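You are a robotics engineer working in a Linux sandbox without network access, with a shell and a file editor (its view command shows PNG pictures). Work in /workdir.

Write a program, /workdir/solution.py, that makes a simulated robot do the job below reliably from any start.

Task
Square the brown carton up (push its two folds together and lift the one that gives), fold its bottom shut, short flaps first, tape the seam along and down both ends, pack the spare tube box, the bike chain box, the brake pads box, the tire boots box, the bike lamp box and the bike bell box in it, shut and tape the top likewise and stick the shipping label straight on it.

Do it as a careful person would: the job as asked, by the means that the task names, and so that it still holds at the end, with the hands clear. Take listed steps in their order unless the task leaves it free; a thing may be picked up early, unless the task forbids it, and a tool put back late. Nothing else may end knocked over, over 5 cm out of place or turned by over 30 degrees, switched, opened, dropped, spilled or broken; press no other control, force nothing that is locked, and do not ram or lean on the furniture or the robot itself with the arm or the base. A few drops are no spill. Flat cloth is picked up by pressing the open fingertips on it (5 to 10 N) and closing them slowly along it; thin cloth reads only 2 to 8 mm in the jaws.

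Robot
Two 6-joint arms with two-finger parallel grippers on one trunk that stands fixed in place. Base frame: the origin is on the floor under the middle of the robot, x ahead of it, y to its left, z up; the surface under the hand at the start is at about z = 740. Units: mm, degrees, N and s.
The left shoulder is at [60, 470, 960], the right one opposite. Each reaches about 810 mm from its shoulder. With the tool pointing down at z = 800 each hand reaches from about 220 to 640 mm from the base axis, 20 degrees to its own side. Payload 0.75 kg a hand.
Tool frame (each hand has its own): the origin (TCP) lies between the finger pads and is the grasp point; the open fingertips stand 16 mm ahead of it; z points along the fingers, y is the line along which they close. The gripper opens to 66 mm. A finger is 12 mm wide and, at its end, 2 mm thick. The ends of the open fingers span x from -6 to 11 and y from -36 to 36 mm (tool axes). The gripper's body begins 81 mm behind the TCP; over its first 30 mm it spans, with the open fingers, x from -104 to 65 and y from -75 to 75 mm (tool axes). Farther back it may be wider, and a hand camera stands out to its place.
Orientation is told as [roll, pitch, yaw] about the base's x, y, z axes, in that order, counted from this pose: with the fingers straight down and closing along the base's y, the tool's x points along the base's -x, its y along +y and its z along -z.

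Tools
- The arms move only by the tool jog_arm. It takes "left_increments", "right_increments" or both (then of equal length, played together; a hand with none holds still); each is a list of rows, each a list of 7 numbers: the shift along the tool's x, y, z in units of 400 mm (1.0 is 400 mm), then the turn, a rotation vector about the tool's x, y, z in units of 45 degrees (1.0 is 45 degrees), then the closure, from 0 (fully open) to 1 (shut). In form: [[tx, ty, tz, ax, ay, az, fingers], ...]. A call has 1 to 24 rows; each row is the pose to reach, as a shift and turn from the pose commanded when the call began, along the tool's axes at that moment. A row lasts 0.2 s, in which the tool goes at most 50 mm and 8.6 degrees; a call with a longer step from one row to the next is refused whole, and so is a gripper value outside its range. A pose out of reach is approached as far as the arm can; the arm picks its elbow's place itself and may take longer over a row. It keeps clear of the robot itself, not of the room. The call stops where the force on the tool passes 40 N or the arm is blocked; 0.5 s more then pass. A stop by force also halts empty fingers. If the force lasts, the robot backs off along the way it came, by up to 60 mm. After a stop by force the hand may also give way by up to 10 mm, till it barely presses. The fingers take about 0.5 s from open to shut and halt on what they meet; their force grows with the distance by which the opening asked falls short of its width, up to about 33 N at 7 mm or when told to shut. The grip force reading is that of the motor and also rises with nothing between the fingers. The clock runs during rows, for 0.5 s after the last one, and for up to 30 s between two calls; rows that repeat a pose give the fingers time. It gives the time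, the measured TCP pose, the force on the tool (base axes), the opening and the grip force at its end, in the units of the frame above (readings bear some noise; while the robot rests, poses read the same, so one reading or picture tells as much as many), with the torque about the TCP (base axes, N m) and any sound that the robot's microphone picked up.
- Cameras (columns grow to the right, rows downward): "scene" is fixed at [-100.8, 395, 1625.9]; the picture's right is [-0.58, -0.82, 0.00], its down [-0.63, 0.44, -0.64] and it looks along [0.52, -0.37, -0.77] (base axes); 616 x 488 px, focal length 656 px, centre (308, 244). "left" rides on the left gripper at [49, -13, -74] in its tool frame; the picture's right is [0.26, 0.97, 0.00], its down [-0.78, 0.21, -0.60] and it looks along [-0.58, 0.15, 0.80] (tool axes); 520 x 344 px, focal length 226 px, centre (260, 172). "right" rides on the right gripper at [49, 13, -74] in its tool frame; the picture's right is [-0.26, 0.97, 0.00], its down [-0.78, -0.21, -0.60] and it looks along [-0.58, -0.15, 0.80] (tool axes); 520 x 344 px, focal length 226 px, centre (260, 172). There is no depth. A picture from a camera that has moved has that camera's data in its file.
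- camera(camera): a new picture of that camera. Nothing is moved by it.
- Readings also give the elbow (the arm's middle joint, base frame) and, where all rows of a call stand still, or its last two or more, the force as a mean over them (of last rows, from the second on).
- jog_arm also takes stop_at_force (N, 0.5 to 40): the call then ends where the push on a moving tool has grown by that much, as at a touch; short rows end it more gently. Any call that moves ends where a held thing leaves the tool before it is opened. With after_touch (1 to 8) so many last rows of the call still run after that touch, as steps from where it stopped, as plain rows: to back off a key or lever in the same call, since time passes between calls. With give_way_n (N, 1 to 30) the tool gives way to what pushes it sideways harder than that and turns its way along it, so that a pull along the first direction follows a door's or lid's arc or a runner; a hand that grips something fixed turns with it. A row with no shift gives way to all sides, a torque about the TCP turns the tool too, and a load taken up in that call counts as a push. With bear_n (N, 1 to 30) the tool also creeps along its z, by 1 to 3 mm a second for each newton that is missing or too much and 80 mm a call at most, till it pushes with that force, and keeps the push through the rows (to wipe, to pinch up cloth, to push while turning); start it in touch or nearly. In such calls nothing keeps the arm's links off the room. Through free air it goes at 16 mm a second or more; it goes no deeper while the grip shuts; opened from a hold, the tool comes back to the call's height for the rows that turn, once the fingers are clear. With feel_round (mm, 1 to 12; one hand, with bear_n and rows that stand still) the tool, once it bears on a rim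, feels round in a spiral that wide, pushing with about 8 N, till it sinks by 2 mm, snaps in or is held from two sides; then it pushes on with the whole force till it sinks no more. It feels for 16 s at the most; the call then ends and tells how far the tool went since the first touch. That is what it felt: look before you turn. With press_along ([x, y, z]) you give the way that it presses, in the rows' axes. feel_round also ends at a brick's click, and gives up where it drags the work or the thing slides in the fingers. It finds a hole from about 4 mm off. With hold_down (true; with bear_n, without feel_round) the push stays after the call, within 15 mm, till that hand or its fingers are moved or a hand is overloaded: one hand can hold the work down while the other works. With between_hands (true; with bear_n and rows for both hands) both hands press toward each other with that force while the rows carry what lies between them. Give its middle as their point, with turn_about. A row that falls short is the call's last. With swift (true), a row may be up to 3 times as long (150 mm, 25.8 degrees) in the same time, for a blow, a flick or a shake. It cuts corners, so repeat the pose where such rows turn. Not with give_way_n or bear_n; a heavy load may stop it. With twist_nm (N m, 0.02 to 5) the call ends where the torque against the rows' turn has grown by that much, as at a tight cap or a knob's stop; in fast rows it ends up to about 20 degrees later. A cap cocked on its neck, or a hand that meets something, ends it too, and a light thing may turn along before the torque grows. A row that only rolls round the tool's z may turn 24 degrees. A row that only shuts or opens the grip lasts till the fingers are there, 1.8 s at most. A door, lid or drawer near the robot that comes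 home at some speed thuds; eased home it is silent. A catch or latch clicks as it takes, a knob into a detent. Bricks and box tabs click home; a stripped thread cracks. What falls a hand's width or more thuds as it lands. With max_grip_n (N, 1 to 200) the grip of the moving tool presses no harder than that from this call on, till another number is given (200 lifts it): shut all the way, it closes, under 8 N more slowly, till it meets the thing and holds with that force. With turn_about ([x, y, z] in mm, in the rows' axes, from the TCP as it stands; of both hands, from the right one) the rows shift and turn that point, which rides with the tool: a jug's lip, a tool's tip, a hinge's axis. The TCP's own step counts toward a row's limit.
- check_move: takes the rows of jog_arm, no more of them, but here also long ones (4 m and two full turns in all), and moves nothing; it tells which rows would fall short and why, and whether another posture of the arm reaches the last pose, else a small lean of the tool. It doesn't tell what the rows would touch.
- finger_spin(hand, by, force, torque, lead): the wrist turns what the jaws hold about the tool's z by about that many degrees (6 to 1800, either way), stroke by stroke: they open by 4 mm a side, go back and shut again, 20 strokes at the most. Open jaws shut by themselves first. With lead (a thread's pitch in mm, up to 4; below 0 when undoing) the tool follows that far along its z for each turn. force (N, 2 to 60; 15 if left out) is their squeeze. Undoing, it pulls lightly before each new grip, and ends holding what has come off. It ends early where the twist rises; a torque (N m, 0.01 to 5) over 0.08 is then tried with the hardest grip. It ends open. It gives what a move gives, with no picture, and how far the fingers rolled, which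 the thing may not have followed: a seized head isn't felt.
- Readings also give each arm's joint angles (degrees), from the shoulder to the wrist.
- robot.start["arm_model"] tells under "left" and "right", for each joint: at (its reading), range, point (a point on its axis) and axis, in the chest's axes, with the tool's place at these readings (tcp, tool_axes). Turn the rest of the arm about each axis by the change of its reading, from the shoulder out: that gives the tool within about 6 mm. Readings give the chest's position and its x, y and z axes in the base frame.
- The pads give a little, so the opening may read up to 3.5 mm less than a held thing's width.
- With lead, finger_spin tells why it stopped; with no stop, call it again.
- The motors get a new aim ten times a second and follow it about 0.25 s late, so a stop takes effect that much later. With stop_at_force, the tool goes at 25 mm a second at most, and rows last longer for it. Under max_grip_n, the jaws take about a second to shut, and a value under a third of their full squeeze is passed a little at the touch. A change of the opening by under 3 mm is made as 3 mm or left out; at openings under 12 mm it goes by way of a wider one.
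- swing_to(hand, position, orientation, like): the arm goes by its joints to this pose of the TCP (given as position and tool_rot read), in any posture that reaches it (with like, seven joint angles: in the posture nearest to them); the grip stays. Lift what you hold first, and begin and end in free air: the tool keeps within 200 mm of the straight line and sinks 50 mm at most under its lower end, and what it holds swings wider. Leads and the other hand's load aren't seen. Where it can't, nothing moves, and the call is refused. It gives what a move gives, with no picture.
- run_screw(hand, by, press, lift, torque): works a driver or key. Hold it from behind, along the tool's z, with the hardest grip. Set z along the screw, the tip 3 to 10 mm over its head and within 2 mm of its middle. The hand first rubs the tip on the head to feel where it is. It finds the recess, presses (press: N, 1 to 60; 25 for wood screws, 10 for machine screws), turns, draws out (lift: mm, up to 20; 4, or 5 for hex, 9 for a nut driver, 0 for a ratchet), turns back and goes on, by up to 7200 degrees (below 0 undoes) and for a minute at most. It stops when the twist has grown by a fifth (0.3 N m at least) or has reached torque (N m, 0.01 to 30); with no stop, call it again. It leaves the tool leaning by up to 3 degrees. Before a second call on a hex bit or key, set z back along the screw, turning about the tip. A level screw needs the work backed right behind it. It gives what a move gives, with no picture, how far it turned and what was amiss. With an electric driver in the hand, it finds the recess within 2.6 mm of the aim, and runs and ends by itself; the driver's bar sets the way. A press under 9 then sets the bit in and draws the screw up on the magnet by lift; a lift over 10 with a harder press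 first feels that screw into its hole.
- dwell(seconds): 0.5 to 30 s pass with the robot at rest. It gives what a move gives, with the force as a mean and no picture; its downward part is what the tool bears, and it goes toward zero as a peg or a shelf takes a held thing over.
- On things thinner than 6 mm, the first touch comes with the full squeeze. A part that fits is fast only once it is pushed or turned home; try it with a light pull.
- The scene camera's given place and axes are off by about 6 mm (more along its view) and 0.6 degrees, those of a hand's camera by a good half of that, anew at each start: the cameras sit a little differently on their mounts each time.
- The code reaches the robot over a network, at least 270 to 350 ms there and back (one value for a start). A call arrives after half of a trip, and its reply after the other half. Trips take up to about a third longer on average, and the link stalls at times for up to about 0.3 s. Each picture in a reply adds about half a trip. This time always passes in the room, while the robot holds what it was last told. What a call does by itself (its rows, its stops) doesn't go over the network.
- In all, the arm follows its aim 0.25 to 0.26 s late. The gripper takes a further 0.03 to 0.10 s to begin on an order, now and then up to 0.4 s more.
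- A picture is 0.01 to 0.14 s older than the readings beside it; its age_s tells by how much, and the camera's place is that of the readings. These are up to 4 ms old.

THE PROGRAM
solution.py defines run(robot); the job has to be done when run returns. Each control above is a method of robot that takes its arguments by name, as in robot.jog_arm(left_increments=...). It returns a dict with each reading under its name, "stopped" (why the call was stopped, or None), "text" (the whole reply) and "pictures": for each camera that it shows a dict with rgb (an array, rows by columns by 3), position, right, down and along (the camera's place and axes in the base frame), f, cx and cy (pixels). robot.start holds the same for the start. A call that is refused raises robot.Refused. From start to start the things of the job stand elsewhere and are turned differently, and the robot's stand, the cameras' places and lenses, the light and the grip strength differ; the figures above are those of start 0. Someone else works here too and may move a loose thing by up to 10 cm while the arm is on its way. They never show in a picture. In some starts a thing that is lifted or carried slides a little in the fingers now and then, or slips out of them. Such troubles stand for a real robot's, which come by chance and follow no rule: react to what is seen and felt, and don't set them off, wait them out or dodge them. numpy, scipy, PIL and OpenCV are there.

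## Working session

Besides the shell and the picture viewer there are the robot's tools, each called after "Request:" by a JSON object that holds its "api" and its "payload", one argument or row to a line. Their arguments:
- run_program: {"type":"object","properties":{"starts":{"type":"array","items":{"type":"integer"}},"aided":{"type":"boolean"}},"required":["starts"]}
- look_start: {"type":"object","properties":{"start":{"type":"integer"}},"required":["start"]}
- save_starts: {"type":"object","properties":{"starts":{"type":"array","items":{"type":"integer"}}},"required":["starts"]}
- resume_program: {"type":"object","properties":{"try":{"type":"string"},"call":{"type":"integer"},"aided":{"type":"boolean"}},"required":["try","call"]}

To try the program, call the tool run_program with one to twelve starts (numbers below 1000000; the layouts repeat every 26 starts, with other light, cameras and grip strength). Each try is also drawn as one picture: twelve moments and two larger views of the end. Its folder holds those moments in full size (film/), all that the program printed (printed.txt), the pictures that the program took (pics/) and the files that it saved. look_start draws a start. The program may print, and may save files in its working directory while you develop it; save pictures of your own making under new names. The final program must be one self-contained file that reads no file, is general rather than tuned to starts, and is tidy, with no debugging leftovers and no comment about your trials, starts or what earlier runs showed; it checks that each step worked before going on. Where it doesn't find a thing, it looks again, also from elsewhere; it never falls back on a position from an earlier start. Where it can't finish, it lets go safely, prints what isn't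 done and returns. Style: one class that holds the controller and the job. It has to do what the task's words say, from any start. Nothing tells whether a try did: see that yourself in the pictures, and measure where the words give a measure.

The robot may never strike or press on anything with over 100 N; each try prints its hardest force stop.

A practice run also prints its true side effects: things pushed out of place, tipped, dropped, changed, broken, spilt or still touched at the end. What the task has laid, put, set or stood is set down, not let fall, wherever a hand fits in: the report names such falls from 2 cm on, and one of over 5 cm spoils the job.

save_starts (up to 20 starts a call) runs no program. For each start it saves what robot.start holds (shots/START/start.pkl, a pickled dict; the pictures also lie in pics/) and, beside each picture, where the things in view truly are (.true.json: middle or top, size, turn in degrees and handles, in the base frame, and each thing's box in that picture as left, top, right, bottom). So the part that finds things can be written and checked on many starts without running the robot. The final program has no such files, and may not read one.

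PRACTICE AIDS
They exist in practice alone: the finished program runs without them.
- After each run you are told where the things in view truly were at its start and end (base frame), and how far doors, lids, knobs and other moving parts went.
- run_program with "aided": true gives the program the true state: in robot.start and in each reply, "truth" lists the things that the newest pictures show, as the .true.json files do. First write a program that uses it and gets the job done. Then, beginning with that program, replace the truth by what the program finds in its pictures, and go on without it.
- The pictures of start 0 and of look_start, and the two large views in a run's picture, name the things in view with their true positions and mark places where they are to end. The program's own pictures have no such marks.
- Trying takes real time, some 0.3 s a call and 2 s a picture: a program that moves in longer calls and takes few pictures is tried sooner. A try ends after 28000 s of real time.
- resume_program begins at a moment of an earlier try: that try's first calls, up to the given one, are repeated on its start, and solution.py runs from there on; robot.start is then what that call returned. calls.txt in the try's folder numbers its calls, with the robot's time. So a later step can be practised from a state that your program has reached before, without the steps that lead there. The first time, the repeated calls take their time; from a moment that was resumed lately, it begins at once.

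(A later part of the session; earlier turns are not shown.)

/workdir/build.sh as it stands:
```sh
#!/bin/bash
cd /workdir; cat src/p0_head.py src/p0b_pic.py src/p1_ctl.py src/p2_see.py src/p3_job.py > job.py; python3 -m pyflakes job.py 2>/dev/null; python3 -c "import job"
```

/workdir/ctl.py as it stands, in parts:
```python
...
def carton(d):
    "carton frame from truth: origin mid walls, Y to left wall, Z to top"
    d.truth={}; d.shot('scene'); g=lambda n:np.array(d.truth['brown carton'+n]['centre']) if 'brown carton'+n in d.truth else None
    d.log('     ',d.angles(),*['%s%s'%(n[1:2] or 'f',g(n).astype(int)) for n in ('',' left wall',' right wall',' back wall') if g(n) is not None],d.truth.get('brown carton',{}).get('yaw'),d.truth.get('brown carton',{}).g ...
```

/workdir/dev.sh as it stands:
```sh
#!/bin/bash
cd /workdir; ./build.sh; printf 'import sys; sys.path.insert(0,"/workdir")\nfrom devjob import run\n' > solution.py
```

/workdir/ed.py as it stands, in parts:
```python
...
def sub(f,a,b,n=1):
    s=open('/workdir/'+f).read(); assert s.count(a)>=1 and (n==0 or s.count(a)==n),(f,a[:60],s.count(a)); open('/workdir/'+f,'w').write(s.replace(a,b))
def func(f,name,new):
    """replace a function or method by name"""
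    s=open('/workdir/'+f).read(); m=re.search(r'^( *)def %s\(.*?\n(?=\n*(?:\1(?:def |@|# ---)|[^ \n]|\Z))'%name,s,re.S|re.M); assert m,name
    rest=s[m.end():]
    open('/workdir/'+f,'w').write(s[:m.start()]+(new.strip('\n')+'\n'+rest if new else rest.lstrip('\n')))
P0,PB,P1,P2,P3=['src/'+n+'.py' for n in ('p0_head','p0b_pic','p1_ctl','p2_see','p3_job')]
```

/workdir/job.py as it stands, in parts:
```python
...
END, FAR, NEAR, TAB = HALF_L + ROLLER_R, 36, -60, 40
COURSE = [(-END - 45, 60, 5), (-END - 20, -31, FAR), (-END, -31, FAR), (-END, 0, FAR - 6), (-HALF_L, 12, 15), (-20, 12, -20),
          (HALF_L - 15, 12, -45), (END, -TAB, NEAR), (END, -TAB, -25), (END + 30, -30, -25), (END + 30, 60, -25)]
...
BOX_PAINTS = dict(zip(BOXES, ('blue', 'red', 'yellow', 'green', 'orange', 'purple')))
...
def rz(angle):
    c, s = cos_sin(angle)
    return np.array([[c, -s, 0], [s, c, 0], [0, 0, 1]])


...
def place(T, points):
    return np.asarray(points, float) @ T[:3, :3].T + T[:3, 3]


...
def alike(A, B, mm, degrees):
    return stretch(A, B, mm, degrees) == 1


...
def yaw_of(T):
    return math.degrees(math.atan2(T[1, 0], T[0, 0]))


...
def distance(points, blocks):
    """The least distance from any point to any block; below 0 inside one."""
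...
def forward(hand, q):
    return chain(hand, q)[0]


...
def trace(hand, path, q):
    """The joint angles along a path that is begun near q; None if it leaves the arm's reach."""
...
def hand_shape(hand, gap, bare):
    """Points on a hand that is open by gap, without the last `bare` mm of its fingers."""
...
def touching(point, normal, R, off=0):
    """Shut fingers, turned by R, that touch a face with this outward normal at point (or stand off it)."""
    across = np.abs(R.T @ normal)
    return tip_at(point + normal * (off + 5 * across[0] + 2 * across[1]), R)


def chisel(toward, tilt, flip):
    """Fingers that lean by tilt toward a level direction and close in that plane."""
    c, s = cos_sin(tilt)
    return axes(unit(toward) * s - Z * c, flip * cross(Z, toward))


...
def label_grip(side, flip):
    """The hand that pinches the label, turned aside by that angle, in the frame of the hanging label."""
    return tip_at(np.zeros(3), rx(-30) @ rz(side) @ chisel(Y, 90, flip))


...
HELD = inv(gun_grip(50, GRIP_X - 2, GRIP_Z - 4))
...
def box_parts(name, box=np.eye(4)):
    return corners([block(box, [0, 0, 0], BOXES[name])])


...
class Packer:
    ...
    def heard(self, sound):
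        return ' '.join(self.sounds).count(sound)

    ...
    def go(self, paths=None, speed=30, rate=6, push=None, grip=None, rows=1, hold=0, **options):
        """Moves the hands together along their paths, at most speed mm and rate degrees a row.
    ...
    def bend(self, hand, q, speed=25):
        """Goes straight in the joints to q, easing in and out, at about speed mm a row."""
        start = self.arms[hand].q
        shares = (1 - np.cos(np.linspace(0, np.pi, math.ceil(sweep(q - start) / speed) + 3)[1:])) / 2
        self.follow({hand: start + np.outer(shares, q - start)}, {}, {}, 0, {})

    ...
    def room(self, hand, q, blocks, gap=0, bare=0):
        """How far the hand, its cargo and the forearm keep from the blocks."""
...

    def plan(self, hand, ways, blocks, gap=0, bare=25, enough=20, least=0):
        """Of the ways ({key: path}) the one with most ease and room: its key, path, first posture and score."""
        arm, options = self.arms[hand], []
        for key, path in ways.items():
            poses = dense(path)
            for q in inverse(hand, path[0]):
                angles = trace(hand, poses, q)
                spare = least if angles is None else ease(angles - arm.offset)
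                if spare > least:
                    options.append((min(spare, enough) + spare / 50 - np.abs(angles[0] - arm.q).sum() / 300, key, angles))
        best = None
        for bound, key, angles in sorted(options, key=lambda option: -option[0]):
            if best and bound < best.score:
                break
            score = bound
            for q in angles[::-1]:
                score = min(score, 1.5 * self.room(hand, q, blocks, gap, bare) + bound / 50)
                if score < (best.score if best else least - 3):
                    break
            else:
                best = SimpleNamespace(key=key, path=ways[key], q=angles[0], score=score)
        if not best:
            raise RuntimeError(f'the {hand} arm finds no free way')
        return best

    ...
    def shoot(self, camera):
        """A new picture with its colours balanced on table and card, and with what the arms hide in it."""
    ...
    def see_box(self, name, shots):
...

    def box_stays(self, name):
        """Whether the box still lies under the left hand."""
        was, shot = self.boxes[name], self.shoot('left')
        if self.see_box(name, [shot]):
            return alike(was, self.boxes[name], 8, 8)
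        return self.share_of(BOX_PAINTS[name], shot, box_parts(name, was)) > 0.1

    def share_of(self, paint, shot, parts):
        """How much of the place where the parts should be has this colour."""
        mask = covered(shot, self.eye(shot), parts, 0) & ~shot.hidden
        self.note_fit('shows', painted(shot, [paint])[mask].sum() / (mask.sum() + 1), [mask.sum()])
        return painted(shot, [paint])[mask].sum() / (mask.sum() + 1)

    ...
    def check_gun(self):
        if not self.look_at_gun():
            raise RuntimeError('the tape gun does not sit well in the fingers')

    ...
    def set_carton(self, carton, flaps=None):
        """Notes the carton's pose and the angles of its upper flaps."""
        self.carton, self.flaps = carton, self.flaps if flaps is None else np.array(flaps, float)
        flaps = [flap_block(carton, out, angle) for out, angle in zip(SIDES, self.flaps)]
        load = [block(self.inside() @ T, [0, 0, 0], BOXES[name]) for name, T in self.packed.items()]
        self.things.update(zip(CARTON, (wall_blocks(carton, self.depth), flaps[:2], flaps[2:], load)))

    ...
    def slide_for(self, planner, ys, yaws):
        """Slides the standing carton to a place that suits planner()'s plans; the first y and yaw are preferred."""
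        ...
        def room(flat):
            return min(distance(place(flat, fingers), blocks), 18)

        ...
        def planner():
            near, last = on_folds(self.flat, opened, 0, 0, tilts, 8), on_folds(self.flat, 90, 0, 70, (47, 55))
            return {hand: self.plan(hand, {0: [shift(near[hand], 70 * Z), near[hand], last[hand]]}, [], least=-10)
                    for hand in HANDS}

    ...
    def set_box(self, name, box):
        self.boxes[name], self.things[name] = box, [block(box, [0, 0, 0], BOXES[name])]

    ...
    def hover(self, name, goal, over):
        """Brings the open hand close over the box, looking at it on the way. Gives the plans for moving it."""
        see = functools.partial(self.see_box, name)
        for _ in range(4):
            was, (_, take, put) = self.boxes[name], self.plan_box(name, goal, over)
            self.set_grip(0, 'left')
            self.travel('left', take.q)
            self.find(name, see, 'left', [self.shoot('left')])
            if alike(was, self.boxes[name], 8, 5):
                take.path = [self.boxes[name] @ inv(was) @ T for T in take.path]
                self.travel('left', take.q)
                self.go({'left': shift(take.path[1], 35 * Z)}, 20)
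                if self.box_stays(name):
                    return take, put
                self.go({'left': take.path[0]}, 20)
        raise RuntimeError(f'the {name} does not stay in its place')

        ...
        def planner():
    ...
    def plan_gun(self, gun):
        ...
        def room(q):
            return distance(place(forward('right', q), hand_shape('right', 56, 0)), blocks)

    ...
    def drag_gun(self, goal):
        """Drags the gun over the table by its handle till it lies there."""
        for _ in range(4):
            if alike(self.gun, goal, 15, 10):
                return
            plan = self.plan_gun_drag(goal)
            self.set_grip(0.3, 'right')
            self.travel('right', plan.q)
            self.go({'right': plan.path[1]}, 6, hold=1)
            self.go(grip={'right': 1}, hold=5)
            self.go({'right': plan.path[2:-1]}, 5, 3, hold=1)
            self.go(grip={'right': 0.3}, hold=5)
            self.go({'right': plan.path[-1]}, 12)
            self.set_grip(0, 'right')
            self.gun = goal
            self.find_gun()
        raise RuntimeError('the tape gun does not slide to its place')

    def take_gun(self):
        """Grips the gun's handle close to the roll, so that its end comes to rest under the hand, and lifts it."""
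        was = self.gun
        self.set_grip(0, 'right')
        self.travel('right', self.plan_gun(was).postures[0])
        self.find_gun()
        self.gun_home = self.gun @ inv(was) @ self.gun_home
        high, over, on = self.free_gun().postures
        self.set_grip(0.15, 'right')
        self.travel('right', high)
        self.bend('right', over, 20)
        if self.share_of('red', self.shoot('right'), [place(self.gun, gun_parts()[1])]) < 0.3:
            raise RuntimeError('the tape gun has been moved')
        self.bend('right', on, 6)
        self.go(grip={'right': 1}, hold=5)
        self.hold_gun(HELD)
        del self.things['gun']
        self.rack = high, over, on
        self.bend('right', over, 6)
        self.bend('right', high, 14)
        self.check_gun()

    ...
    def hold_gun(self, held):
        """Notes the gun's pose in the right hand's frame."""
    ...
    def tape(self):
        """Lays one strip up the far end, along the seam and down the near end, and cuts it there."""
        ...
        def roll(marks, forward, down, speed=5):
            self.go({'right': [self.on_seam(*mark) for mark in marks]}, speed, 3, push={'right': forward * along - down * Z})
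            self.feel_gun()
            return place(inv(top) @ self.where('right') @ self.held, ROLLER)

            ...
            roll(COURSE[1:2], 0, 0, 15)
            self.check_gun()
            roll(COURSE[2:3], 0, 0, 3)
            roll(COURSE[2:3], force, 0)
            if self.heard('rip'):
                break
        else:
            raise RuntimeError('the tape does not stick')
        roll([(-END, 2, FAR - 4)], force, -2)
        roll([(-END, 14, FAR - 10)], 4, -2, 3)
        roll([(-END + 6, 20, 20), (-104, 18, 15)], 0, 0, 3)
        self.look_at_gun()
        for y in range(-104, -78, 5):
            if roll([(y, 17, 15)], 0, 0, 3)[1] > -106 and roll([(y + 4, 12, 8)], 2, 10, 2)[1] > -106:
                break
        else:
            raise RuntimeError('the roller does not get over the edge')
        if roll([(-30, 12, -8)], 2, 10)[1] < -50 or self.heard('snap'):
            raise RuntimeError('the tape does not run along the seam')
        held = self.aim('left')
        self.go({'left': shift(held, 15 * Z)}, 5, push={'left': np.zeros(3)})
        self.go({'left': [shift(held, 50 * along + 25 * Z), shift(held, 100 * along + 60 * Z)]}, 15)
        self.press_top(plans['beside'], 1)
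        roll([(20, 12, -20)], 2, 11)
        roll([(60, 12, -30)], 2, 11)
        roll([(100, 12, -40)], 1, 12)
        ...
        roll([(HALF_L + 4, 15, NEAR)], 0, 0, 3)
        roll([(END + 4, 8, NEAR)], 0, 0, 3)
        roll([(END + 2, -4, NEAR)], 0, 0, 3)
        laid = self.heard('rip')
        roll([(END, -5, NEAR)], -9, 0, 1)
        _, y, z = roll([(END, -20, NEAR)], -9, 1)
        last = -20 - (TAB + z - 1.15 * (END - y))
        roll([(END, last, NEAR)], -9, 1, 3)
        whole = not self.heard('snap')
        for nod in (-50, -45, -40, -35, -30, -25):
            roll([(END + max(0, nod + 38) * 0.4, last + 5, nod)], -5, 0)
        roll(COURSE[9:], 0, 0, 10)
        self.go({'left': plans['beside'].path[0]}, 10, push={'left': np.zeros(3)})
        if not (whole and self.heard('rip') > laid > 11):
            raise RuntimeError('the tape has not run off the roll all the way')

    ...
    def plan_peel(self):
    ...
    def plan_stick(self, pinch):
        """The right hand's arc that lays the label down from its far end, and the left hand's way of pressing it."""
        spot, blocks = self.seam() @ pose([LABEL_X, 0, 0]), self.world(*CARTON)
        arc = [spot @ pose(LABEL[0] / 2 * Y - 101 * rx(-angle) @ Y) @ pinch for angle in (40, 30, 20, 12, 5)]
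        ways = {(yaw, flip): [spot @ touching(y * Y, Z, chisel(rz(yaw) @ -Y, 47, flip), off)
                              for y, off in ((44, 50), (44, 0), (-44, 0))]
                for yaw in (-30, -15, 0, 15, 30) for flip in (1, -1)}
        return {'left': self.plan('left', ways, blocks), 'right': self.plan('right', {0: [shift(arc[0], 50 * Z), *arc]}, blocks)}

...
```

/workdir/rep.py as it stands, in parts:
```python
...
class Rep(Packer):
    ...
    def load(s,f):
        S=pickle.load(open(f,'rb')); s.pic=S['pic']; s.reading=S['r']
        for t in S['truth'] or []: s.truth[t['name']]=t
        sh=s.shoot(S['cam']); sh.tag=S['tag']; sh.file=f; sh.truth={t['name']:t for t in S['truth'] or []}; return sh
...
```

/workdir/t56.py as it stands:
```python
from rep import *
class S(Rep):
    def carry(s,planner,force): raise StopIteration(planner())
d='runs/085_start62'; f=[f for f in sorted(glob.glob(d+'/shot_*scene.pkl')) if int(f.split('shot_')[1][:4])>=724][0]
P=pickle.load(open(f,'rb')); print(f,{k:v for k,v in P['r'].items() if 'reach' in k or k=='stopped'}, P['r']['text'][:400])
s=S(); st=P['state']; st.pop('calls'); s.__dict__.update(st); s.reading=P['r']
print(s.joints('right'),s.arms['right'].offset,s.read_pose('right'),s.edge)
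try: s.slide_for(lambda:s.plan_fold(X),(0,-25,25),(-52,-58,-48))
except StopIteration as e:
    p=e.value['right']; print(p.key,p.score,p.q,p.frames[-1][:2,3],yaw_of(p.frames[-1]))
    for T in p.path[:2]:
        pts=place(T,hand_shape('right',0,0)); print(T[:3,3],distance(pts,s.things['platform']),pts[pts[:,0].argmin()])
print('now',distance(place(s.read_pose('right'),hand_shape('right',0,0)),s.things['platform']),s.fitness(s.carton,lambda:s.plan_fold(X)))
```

```bash
cd /workdir && awk '/== bell/,/SAVED bell/' runs/085_start90/log.txt | grep -vE '^#.* (bend|set_grip)' | cut -c1-150 | head -90
```

```text
== bell
   fit locate<see_box 0 0.67 [ 2.7  1.2 -0.3]
  true bike bell box off [ 0.8 -3. ] -0.4 z 759.0 tilt 0
#669 hover l[398 232 794]e[0 0 1]F[3 1 3]
   fit locate<see_box 0 0.39 [-2.3 -0.5 -0.6]
   fit locate<see_box 1 0.45 [ -1.5   0.1 -17.3]
  true bike bell box off [ 2.5 -4.2] 89.9 z 759.0 tilt 0
#671 hover l[404 250 833]e[0 -1 0]F[0 -1 -6]
   fit locate<see_box 0 0.42 [-4.6  5.1  0.1]
   fit locate<see_box 1 0.73 [ 2.3  1.1 -3.9]
  true bike bell box off [0.8 0.4] -0.2 z 759.0 tilt 0
   fit locate<see_box 0 0.67 [2.9 1.3 0.6]
  true bike bell box off [ 1.1 -2.8] -0.7 z 759.0 tilt 0
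#681 hover l[398 231 793]e[1 0 0]F[4 0 2]
   fit locate<see_box 0 0.36 [-2.4 -0.6 -0.5]
   fit locate<see_box 1 0.44 [ -1.1   0.9 -16.7]
  true bike bell box off [ 2.7 -4. ] 89.8 z 759.0 tilt 0
#683 hover l[403 250 833]e[-1 -1 -1]F[-1 0 -7]
   fit locate<see_box 0 0.47 [1.3 4.9 0.2]
   fit locate<see_box 1 0.57 [ 4.4 -0.7  0.3]
  true bike bell box off [ 3.8 -0.2] -0.7 z 759.0 tilt 0
TROUBLE 689 the bike bell box does not stay in its place ['stow', 'move_box', 'hover']
  see 690 trouble kbf=90 ktf=-46 kw=92 fbf=90 ftf=-44 lbf=89 ltf=0 lw=87 rtf=0 rw=87 off [-0.6 -1.   0.7 -1.2] 1.2
#691 retreat l[380 244 831]e[0 3 -2]F[0 0 2] r[303 -375 1091]e[-1 0 1]F[-1 1 1]
   fit locate<match_carton 0 0.76 [-0.6 -0.4  0.3]
   fit match_card<match_carton card 0.74 [ 0.6  0.3 -0.2  0.8 -0.2 -0.3  0.1 -0. ]
  carton [396.9  -0.9 844. ] from expected [-0.  -0.1] 0.1
  true kbf=90 ktf=-46 kw=92 fbf=90 ftf=-44 lbf=89 ltf=0 lw=87 rtf=0 rw=87 off [-0.6 -0.9  0.6 -1.2] 1.2 | seen skew 0.8 [  2.2   0.9 -43.9 -46.1]
   fit locate<see_box 0 0.64 [ 3.8 -2.2 -0.1]
  true bike bell box off [ 0.5 -3.1] -0.6 z 759.0 tilt 0
#700 hover l[399 231 795]e[1 0 2]F[1 -1 3]
   fit locate<see_box 0 0.39 [-2.7  0.1 -1.7]
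   fit locate<see_box 1 0.49 [ -1.6  -0.1 -16.9]
  true bike bell box off [ 2.5 -3.4] -89.9 z 759.0 tilt 0
#702 hover l[403 250 833]e[-1 -1 -1]F[0 -2 -6]
   fit locate<see_box 0 0.43 [-4.4  4.4  0.5]
   fit locate<see_box 1 0.71 [ 3.5 -0.6  5.1]
  true bike bell box off [0.8 0.5] -0.3 z 759.0 tilt 0
   fit locate<see_box 0 0.65 [ 3.6  0.7 -0.2]
  true bike bell box off [ 0.4 -3.1] -0.1 z 759.0 tilt 0
#707 hover l[398 232 793]e[0 0 0]F[3 0 4]
   fit locate<see_box 0 0.41 [-3.2 -0.3  0. ]
   fit locate<see_box 1 0.47 [ -1.5   0.5 -16.4]
  true bike bell box off [ 2.6 -3.7] 89.8 z 759.0 tilt 0
#709 hover l[404 252 832]e[-1 1 -1]F[-2 0 -6]
   fit locate<see_box 0 0.42 [ 4.3 -4.6  0.1]
   fit locate<see_box 1 0.71 [ 2.3  0.3 -3.4]
  true bike bell box off [1.  0.4] -0.2 z 759.0 tilt 0
TROUBLE 711 the bike bell box does not stay in its place ['stow', 'move_box', 'hover']
  see 712 trouble kbf=90 ktf=-46 kw=92 fbf=90 lbf=89 ltf=0 lw=87 off [-0.1 -1.5  1.1 -1.2] 1.1
#713 retreat l[368 245 840]e[0 -1 1]F[6 -4 -3] r[303 -375 1091]e[-1 0 1]F[0 0 0]
   fit locate<match_carton 0 0.76 [-0.5 -0.4  0.2]
   fit match_card<match_carton card 0.75 [ 0.6  0.4 -0.2  0.8  0.1  0.4  0.  -0.2]
  carton [396.9  -0.9 844. ] from expected [0. 0.] -0.0
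  true kbf=90 ktf=-46 kw=92 fbf=90 ftf=-44 lbf=89 ltf=0 lw=87 rtf=0 rw=87 off [-0.6 -1.   0.7 -1.2] 1.2 | seen skew 0.8 [  2.3   1.4 -43.9 -46.4]
   fit locate<see_box 0 0.58 [-3.5 -0.6  0.2]
  true bike bell box off [ 0.4 -3.1] -0.4 z 759.0 tilt 0
#722 hover l[398 231 793]e[0 -1 0]F[2 0 3]
   fit locate<see_box 0 0.38 [ 2.3 -0.3 -2.1]
   fit locate<see_box 1 0.44 [ -1.7   0.6 -15.4]
  true bike bell box off [ 2.5 -4. ] 89.9 z 759.0 tilt 0
#724 hover l[403 251 834]e[-1 -1 0]F[-1 -1 -7]
   fit locate<see_box 0 0.42 [ 4.4 -5.2  0.2]
   fit locate<see_box 1 0.72 [ 2.   1.8 -4.3]
  true bike bell box off [1.  0.7] -0.2 z 759.0 tilt 0
   fit locate<see_box 0 0.64 [-3.2 -0.9  0.2]
  true bike bell box off [ 0.8 -2.6] -0.3 z 759.0 tilt 0
#734 hover l[397 231 793]e[-1 -1 0]F[3 -1 4]
   fit locate<see_box 0 0.40 [ 2.2  0.1 -0.6]
   fit locate<see_box 1 0.26 [  0.4  -6.1 -14.8]
   fit locate<see_box 2 0.26 [  0.5  -5.8 -14.6]
   fit locate<see_box 3 0.26 [  0.5  -5.8 -14.6]
  true bike bell box off [ 1.4 -0.4] 0.3 z 759.0 tilt 0
#736 move_box l[395 231 758]e[-2 -1 0]F[-4 2 4]
#737 move_box l[396 231 757]e[-1 -1 -1]F[-1 1 3]g51.0
#738 move_box l[398 231 848]e[0 0 0]F[2 0 -7]g51.0
   fit carton_stays<confirm_carton stays 0.74 [-0.9 -0.3 79. ]
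#745 set_down l[426 -37 834]e[0 -2 4]F[2 -1 4]g51.0
#746 set_down l[426 -37 808]e[0 -2 4]F[1 -2 3]g51.0
#747 set_down l[427 -37 805]e[0 -1 1]F[-2 2 3]g60.0
#748 set_down l[425 -34 830]e[-1 1 -4]F[1 1 -6]g60.0
#749 move_box l[425 -36 861]e[-1 0 -4]F[0 0 -6]g60.0
   fit share_of<move_box shows 0.68 [12641]
#751 move_box l[426 -35 944]e[0 0 -4]F[1 -1 -6]g60.0
  in spare tube box [ 4.3 -1.6 -1. ] 0 0 [744.0, 784.0]
  in bike chain box [ 1.9  1.5 -1. ] 0 0 [747.0, 771.0]
  in brake pads box [ 0.6 -5.  -1. ] 0 0 [747.0, 769.0]
  in bike bell box [ 3.6 -1.  -1. ] 0 0 [783.0, 822.0]
SAVED bell call 751 t 2085 real 1856
```

```bash
cd /workdir && awk '/== tube/,/SAVED tube/' runs/085_start88/log.txt | grep -vE '^#.* (bend|set_grip)' | cut -c1-150 | head -60; cat snd.py | head -20
```

```text
== tube
   fit locate<see_box 0 0.73 [-8.4 -3.   0.5]
  true spare tube box off [3.5 0.3] -0.2 z 760.0 tilt 0
   fit locate<see_box 0 0.59 [ 2.4 -0.3 -0.3]
  true spare tube box off [1.1 0.1] 0.1 z 760.0 tilt 0
#623 hover l[682 351 797]e[-1 -1 2]F[-20 3 1]
   fit locate<see_box 0 0.29 [ 0.  -0.5  0.1]
   fit locate<see_box 1 0.30 [-0.2 -7.2 -2.2]
   fit locate<see_box 2 0.32 [ 0.4 -2.4  8.7]
  true spare tube box off [-14.9  -3. ] 0.8 z 760.0 tilt 0
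#625 hover l[659 346 842]e[-1 0 -2]F[18 -4 -2]
   fit locate<see_box 0 0.26 [0.  0.  0.9]
   fit locate<see_box 1 0.29 [ 0.3 -5.4  3.6]
   fit locate<see_box 0 0.70 [-19.2  -0.2   0.6]
  true spare tube box off [3.9 0.9] 0.2 z 760.0 tilt 0
   fit locate<see_box 0 0.58 [3.  0.2 0.1]
  true spare tube box off [0.9 0.1] 0.1 z 760.0 tilt 0
#634 hover l[684 354 798]e[0 2 3]F[-19 5 1]
   fit locate<see_box 0 0.28 [ 0.  -0.7 -0. ]
   fit locate<see_box 1 0.26 [-0.1 -6.5 -0.7]
   fit locate<see_box 2 0.31 [-0.9  5.1  9.5]
  true spare tube box off [13.2  3.1] -0.6 z 760.0 tilt 0
#636 hover l[660 345 843]e[0 -1 -1]F[19 -5 -2]
TROUBLE 636 the spare tube box does not stay in its place ['stow', 'move_box', 'hover']
  see 637 trouble ftf=-45 lbf=90 ltf=0 lw=88 rtf=0 off [-0.5  1.4 -0.  -1.2] 0.4
#638 retreat l[660 345 842]e[0 -1 -2]F[20 -4 -2] r[302 -376 1090]e[-2 -1 0]F[2 1 1]
   fit locate<match_carton 0 0.71 [-0.1  0.3  0.1]
   fit match_card<match_carton card 0.69 [ 0.1  0.2  0.1 -0.1  0.1 -0.4 -0.1 -0.9]
  carton [377.5  -3.1 844. ] from expected [-0.   0.4] 0.2
  true ktf=-45 kw=91 ftf=-45 lbf=90 ltf=0 lw=88 rtf=0 rw=88 off [-0.9  0.8 -0.1 -1.3] 0.5 | seen skew -0.1 [  4.8  -3.2 -44.  -48.2]
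   fit locate<see_box 0 0.64 [12.   0.4 -0.9]
  true spare tube box off [1.6 0.1] 0.2 z 760.0 tilt 0
   fit locate<see_box 0 0.63 [-2.  -0.2  0.2]
  true spare tube box off [3.5 0.6] -0.0 z 760.0 tilt 0
#649 hover l[682 351 797]e[1 0 2]F[-19 4 0]
   fit locate<see_box 0 0.28 [ 0.  -0.1  0.5]
   fit locate<see_box 1 0.26 [ 0.2 -6.8  0.7]
   fit locate<see_box 2 0.30 [ 0.5 -5.3  5.3]
   fit share_of<box_stays shows 0.43 [19617]
#651 move_box l[681 352 761]e[0 1 1]F[4 0 2]
#652 move_box l[681 353 758]e[-1 2 -2]F[2 0 2]g49.2
#653 move_box l[680 353 847]e[-1 2 -3]F[2 0 -7]g49.2
   fit carton_stays<confirm_carton stays 0.64 [-2.6  0.5 80. ]
#657 set_down l[384 -14 794]e[-1 -2 3]F[2 -2 1]g49.2
#658 set_down l[384 -13 768]e[-1 -1 2]F[1 -2 2]g49.2
#659 set_down l[384 -12 766]e[-1 0 -1]F[-5 7 2]g58.4
#660 set_down l[384 -11 794]e[-1 1 -2]F[0 0 -5]g58.4
#661 move_box l[384 -12 824]e[-1 0 -3]F[0 0 -6]g58.4
   fit share_of<move_box shows 0.39 [14768]
#663 move_box l[382 -13 947]e[-3 -1 -3]F[2 -2 -4]g58.4
  in spare tube box [ 3.3 -3.1 -1. ] 1 0 [744.0, 784.0]
  in bike chain box [ 2.5  2.9 -1. ] 1 0 [747.0, 771.0]
  in brake pads box [-1.5 -5.9  0. ] -2 1 [748.0, 770.0]
SAVED tube call 663 t 1777 real 1598
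import sys,glob,re
for d in sorted(glob.glob('runs/'+sys.argv[1]),key=lambda d:int(d.split('start')[1])):
    out=''
    for l in open(d+'/log.txt'):
        if l.startswith('== '): step=l.split()[1]; out+=' | '+step+' ' if 'tape' in step else ''
        if l.startswith('TROUBLE') and 'tape' in step: out+='!'
        if l[0]=='#' or 'heard' in l:
            s=''.join({'rip':'r','snap':'S'}.get(w,'['+step+':'+w+']') for w in re.findall(r'\b(rip|snap|thud|click|crack|tear\w*)\b',l))
            out+=s or ('.' if ' roll ' in l else '')
    print(d[5:],out)
```

```bash
cd /workdir && python3 snd.py '085_*' | cut -c1-220 | head -14; awk '/== tape2/,/TROUBLE/' runs/085_start98/log.txt | grep -E ' roll |fit look' | cut -c1-120 | head -20
```

```text
085_start53  | tape1 ..rr...rrrr.rrrrrrr....r.r..S.... | tape2 !!!!..rrr..rrrrrrrrrrr....r........S
085_start62  | tape1 ..rr...rrrrr.rrrrrrr....rr.......S
085_start79  | tape1 ..rr...rrrrr.rrrrrrr....r..r..S... | tape2 ..rr...rrrrr.rrrrrr....r........S
085_start81  | tape1 ..rr.r..rrrrrrrrrrr....r.r...S... | tape2 ..rr...rrrrr.rrrrrr....r..r.....S
085_start82  | tape1 ..rr..rrrrr.rrrrrrr....rr.rS..... | tape2 ..rrr..rrrr.rrrrrrr....rr......S.
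085_start85  | tape1 !!..rrr..rrrr.rrrrrrr....r..rS..... | tape2 ..rr...rrrrr.rrrrrr.....r........S
085_start86  | tape1 ..rr...rrrrr.rrrrrrr....r.r.S..... | tape2 ..rrr...rrrrrrrrrrr....rr.rS......
085_start88  | tape1 ..rrr..rrrr.rrrrrrr....rr.r.S....
085_start90  | tape1 ..rr...rrrrr.rrrrrrr....r..rS..... | tape2 ..rrrr..rrrrr.rrrrrr.....rr.r..S...
085_start92  | tape1 ..rr...rrrr.rrrrrrr....r..r.S.... | tape2 ..rr...rrrrr.rrrrrr....r..r.....S
085_start95  | tape1 ..rr...rrrrr.rrrrrrr....rrr..S.... | tape2 ..rr...rrrrr.rrrrrr.....rr.r.S....
085_start98  | tape1 ..rr...rrrrr.rrrrrr.r...r.r..S.... | tape2 ..rSrSrr...rrrrr!S..rSrSrr...rrrrr!S..rSrSrr...rrrrr!S..rSrSrr...rrrrr.!S..rSrSrr...rrrrr.!S
   fit look_at_gun<check_gun held 0.62 [-1.3 -0.5  1.2  0.6  0.2]
#783 roll roller[-1 -150 -31]g21.8 T0.31
   fit look_at_gun<check_gun held 0.48 [-2.2 -0.4  0.5  0.2  0.2]
#785 roll roller[-1 -131 -37]g21.8 T0.23
#786 roll roller[6 -115 -36]g23.7 T1.09 rip, snap, rip
#787 roll roller[5 -114 -1]g23.5 T0.78 snap, rip, rip
#788 roll roller[7 -114 16]g22.7 T0.21
#789 roll roller[0 -104 16]g21.8 T0.23
   fit look_at_gun<tape held 0.52 [ 0.3 -0.4  2.3  1.   0.9]
#791 roll roller[1 -103 15]g21.8 T0.16
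#792 roll roller[1 -93 10]g21.8 T0.62 rip
#793 roll roller[1 -26 11]g21.8 T0.21 rip, rip, rip
#794 roll roller[1 -23 11]g21.8 T0.32 rip
```

```bash
cd /workdir && cat > e.py <<'E'
from ed import *
sub(P0,"(-END - 20, -31, FAR), (-END, -31, FAR)","(-END - 20, -28, FAR), (-END, -28, FAR)")
sub(P3,"""        roll([(-END, 2, FAR - 4)], force, -2)
""","""        roll([(-END, -15, FAR - 2)], force, -1)
        cuts = self.heard('snap')
        roll([(-END, 2, FAR - 4)], force, -2)
""")
sub(P3,"< -50 or self.heard('snap'):","< -50 or self.heard('snap') > cuts:")
sub(P3,"whole = not self.heard('snap')","whole = self.heard('snap') == cuts")
# gun: light grip first
sub(P3,'''"""Grips the gun's handle close to the roll, so that its end comes to rest under the hand, and lifts it."""''',
 '''"""Lifts the gun in a light grip close to the roll, so that its handle tips up against the hand, and grips hard."""''')
sub(P3,"""        self.go(grip={'right': 1}, hold=5)
        self.hold_gun(HELD)""","""        self.go(grip={'right': 1}, hold=7, max_grip_n=20)
        self.hold_gun(HELD)""")
sub(P3,"""        self.bend('right', high, 14)
        self.check_gun()""","""        self.bend('right', high, 10)
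        self.go(grip={'right': 1}, hold=4, max_grip_n=200)
        self.check_gun()""")
# hover
sub(P3,"""        see = functools.partial(self.see_box, name)
        for _ in range(4):""","""        see, looks = functools.partial(self.see_box, name), 0
        for _ in range(6):""")
sub(P3,"""            if alike(was, self.boxes[name], 8, 5):
                take.path""","""            looks = looks + 1 if alike(was, self.boxes[name], 8, 5) else 0
            if looks:
                take.path""")
sub(P3,"if self.box_stays(name):","if looks > 1 or self.box_stays(name):")
func(P2,'box_stays','''    def box_stays(self, name):
        """Whether the box still seems to lie under the left hand, which is too close to tell its pose well."""
        was, shot = self.boxes[name], self.shoot('left')
        if not self.see_box(name, [shot]):
            return self.share_of(BOX_PAINTS[name], shot, box_parts(name, was)) > 0.1
        stays = alike(was, self.boxes[name], 8, 8)
        self.set_box(name, was)
        return stays
''')
E
cat ed.py; PYTHONPATH=. python3 e.py; git diff --no-index --stat src_085 src | tail -5
```

```text
import re
def sub(f,a,b,n=1):
    s=open('/workdir/'+f).read(); assert s.count(a)>=1 and (n==0 or s.count(a)==n),(f,a[:60],s.count(a)); open('/workdir/'+f,'w').write(s.replace(a,b))
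def func(f,name,new):
    """replace a function or method by name"""
    s=open('/workdir/'+f).read(); m=re.search(r'^( *)def %s\(.*?\n(?=\n*(?:\1(?:def |@|# ---)|[^ \n]|\Z))'%name,s,re.S|re.M); assert m,name
    rest=s[m.end():]
    open('/workdir/'+f,'w').write(s[:m.start()]+(new.strip('\n')+'\n'+rest if new else rest.lstrip('\n')))
P0,PB,P1,P2,P3=['src/'+n+'.py' for n in ('p0_head','p0b_pic','p1_ctl','p2_see','p3_job')]bash: git: command not found
```

```bash
cd /workdir && ./dev.sh && cat > t58.py <<'E'
from rep import *
for f in sorted(glob.glob('runs/0[78]*/tape[12].pkl')):
    st=pickle.load(open(f,'rb'))
    if st.get('rack') is None or 'platform' not in st['things']: continue
    off=st['arms']['right'].offset; P=st['things']['platform']
    try:
        a=[distance(place(forward('right',q),hand_shape('right',56,0)),P) for q in st['rack']]
        b=[distance(place(forward('right',q-off),hand_shape('right',56,0)),P) for q in st['rack']]
    except Exception as e: continue
    if min(a+b)<25: print(f,np.array(a),np.array(b),off)
E
python3 t58.py | head -40
```

```text
runs/077_start1/tape1.pkl [32.6  3.8 20.8] [37.8  7.5 24.5] [ 2.1  0.2 -0.1 -4.4 -1.9 -5.1]
runs/077_start1/tape2.pkl [32.6  3.8 20.9] [37.6  7.3 24.3] [ 2.1  0.2 -0.1 -4.4 -1.9 -5.1]
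runs/078_start0/tape1.pkl [57.2 29.6 46.3] [52.2 20.5 38.2] [-0.9  0.1 -0.2  0.9  2.8  2.4]
runs/078_start14/tape1.pkl [45.3  8.9 25.9] [46.8 11.1 28.2] [ 0.8 -0.1  0.4 -1.   0.9  0.1]
runs/078_start14/tape2.pkl [49.7 14.4 31.4] [51.2 16.6 33.7] [ 0.8 -0.1  0.4 -1.   0.9  0.1]
runs/078_start22/tape1.pkl [46.4 15.8 32.5] [45.1 14.8 31.6] [ 0.6  0.1  0.1 -0.7  1.3  3.3]
runs/078_start22/tape2.pkl [51.  21.1 37.8] [49.7 20.1 36.9] [ 0.6  0.1  0.1 -0.7  1.3  3.3]
runs/078_start6/tape1.pkl [55.4 24.7 41.3] [57.4 25.4 42.6] [ 1.2  0.5 -0.5 -2.1 -0.4 -3.5]
runs/085_start53/tape1.pkl [49.5  8.5 18.8] [50.4 12.8 26. ] [ 2.2  0.2 -0.1 -4.4 -1.8 -5.3]
runs/085_start53/tape2.pkl [53.3 13.3 24.5] [54.5 16.9 31.8] [ 2.2  0.2 -0.1 -4.4 -1.8 -5.3]
runs/085_start79/tape1.pkl [49.1  8.3 18.5] [50.3 12.8 26. ] [ 2.1  0.2 -0.1 -4.4 -1.9 -5.1]
runs/085_start79/tape2.pkl [53.4 13.  24. ] [54.7 16.8 31.5] [ 2.1  0.2 -0.1 -4.4 -1.9 -5.1]
runs/085_start92/tape1.pkl [45.1  8.8 25.7] [46.6 10.9 28. ] [ 0.9 -0.1  0.4 -1.   0.9  0.3]
runs/085_start92/tape2.pkl [48.  12.6 29.4] [49.8 14.7 31.8] [ 0.9 -0.1  0.4 -1.   0.9  0.3]
```

```bash
cd /workdir && cat > e.py <<'E'
from ed import *
sub(P1,'''    def plan(self, hand, ways,''','''    def leeway(self, hand, q, gap):
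        """How much nearer the robot would let the hand come to its body; it judges by its own readings."""
        return distance(place(forward(hand, q - self.arms[hand].offset), hand_shape(hand, gap, 0)), self.things['platform']) - 5

    def plan(self, hand, ways,''')
sub(P1,"score = min(score, 1.5 * self.room(hand, q, blocks, gap, bare) + bound / 50)",
 "score = min(score, 1.5 * min(self.room(hand, q, blocks, gap, bare), self.leeway(hand, q, gap)) + bound / 50)")
sub(P3,"return distance(place(forward('right', q), hand_shape('right', 56, 0)), blocks)",
 "return min(distance(place(forward('right', q), hand_shape('right', 56, 0)), blocks), self.leeway('right', q, 56))")
sub(P3,"""        ways = {(yaw, flip): [spot @ touching(y * Y, Z, chisel(rz(yaw) @ -Y, 47, flip), off)
                              for y, off in ((44, 50), (44, 0), (-44, 0))]
""","""        ways = {(yaw, flip): [spot @ touching(np.array([x, y, 0]), Z, chisel(rz(yaw) @ -Y, 47, flip), off)
                              for x, y, off in ((0, 44, 50), (26, 44, 0), (26, -44, 0), (-26, -44, 0), (-26, 44, 0))]
""")
E
PYTHONPATH=. python3 e.py; ./dev.sh; python3 t56.py | cut -c1-200 | tail -8; cat > t59.py <<'E'
from rep import *
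for f in sorted(glob.glob('runs/085*/tape2.pkl')):
    s=Rep(); st=pickle.load(open(f,'rb')); st.pop('calls'); s.__dict__.update(st)
    pinch=label_grip(*s.plan_peel().key[1:])
    try:
        p=s.plan_stick(pinch); print(f,s.carton[:2,3],{h:(v.key,round(v.score,1)) for h,v in p.items()},trace('left',p['left'].path,p['left'].q).min(0)[2],trace('left',p['left'].path,p['left'].q).max(0)[1])
    except RuntimeError as e: print(f,e)
E
python3 t59.py | head -20
```

```text
[ 42.4  35.  136.6 -52.5 -77.7 -10.8] [-2.3 -0.4  0.2  5.6 -0.6  1.7] [[  0.3  -0.9  -0.1 242.6]
 [ -0.1  -0.1   1.  -93.9]
 [ -0.9  -0.3  -0.1 850.3]
 [  0.    0.    0.    1. ]] 283.0
(75, 1) 20.66426407161229 [ 27.4  40.8 136.4 -59.6 -77.6  -7.9] [400.  25.] -52.0
[ 299.2 -156.6  810.9] 39.99701670242175 [ 212.7 -253.2  853.8]
[ 322.1 -137.2  810.9] 62.674345882957525 [ 235.5 -233.7  853.8]
now 3.9525401229187764 5.498118728518197
runs/085_start53/tape2.pkl [ 387.9 -122.3] {'left': ((-15, 1), np.float64(7.3)), 'right': (0, np.float64(19.3))} 37.91572014609919 62.242268092603084
runs/085_start79/tape2.pkl [ 387.4 -120.5] {'left': ((-15, 1), np.float64(8.6)), 'right': (0, np.float64(19.2))} 37.920074595509604 62.24008323586031
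runs/085_start81/tape2.pkl the left arm finds no free way
runs/085_start82/tape2.pkl the left arm finds no free way
runs/085_start85/tape2.pkl the left arm finds no free way
runs/085_start86/tape2.pkl [ 375.6 -106.8] {'left': ((0, -1), np.float64(11.9)), 'right': (0, np.float64(19.6))} 39.58026269250129 61.406718834425085
runs/085_start90/tape2.pkl the left arm finds no free way
runs/085_start92/tape2.pkl [ 379.6 -123.9] {'left': ((-15, 1), np.float64(6.3)), 'right': (0, np.float64(19.3))} 38.62999455777992 61.883812978249324
runs/085_start95/tape2.pkl the left arm finds no free way
```

```bash
cd /workdir && cat > t59.py <<'E'
from rep import *
class S(Rep):
    def plan_slide(s,goal): return goal
    def carry(s,planner,force): s.set_carton(planner())
for f in sorted(glob.glob('runs/085*/tape2.pkl')):
    s=S(); st=pickle.load(open(f,'rb')); st.pop('calls'); s.__dict__.update(st)
    pinch=label_grip(*s.plan_peel().key[1:]); t=time.time()
    s.slide_for(lambda: s.plan_stick(pinch), (-40, -80, 0), (0, 20, -20, 40))
    p=s.plan_stick(pinch); print(f,s.carton[:2,3],round(yaw_of(s.carton)),{h:(v.key,round(float(v.score),1)) for h,v in p.items()},round(time.time()-t))
E
python3 t59.py | head -20; for s in 53 79 81 82 85 86 90 92 95; do awk '/== label/,/SAVED label/' runs/085_start$s/log.txt | grep '  at '; done
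```

```text
runs/085_start53/tape2.pkl [400. -40.] 0 {'left': ((-15, -1), 19.7), 'right': (0, 19.3)} 0
runs/085_start79/tape2.pkl [ 387.4 -120.5] -128 {'left': ((-15, 1), 8.6), 'right': (0, 19.2)} 0
runs/085_start81/tape2.pkl [413. -40.] 0 {'left': ((-15, -1), 19.6), 'right': (0, 19.9)} 0
runs/085_start82/tape2.pkl [418. -40.] 0 {'left': ((-15, -1), 19.6), 'right': (0, 19.3)} 0
runs/085_start85/tape2.pkl [473. -40.] 0 {'left': ((0, -1), 19.4), 'right': (0, 19.5)} 0
runs/085_start86/tape2.pkl [ 375.6 -106.8] -127 {'left': ((0, -1), 11.9), 'right': (0, 19.6)} 0
runs/085_start90/tape2.pkl [418. -40.] 0 {'left': ((-15, -1), 19.6), 'right': (0, 19.3)} 0
runs/085_start92/tape2.pkl [400. -40.] 0 {'left': ((-15, -1), 19.7), 'right': (0, 19.4)} 0
runs/085_start95/tape2.pkl [423. -40.] 0 {'left': ((-15, -1), 19.5), 'right': (0, 19.3)} 0
  at 387,-122,50 = 10
  at 387,-120,51 = 11
  at 408,-42,3 = 19
  at 403,-134,46 = 8
  at 470,-43,2 = 19
  at 375,-106,52 = 19
  at 417,-44,1 = 19
  at 379,-123,50 = 11
  at 422,-43,2 = 19
```

```bash
cd /workdir && ./dev.sh && rm -rf src_086 && cp -r src src_086 && cat solution.py && df -h . | tail -1
```

```text
import sys; sys.path.insert(0,"/workdir")
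from devjob import run
/dev/vda        252G   12G   70G  15% /
```

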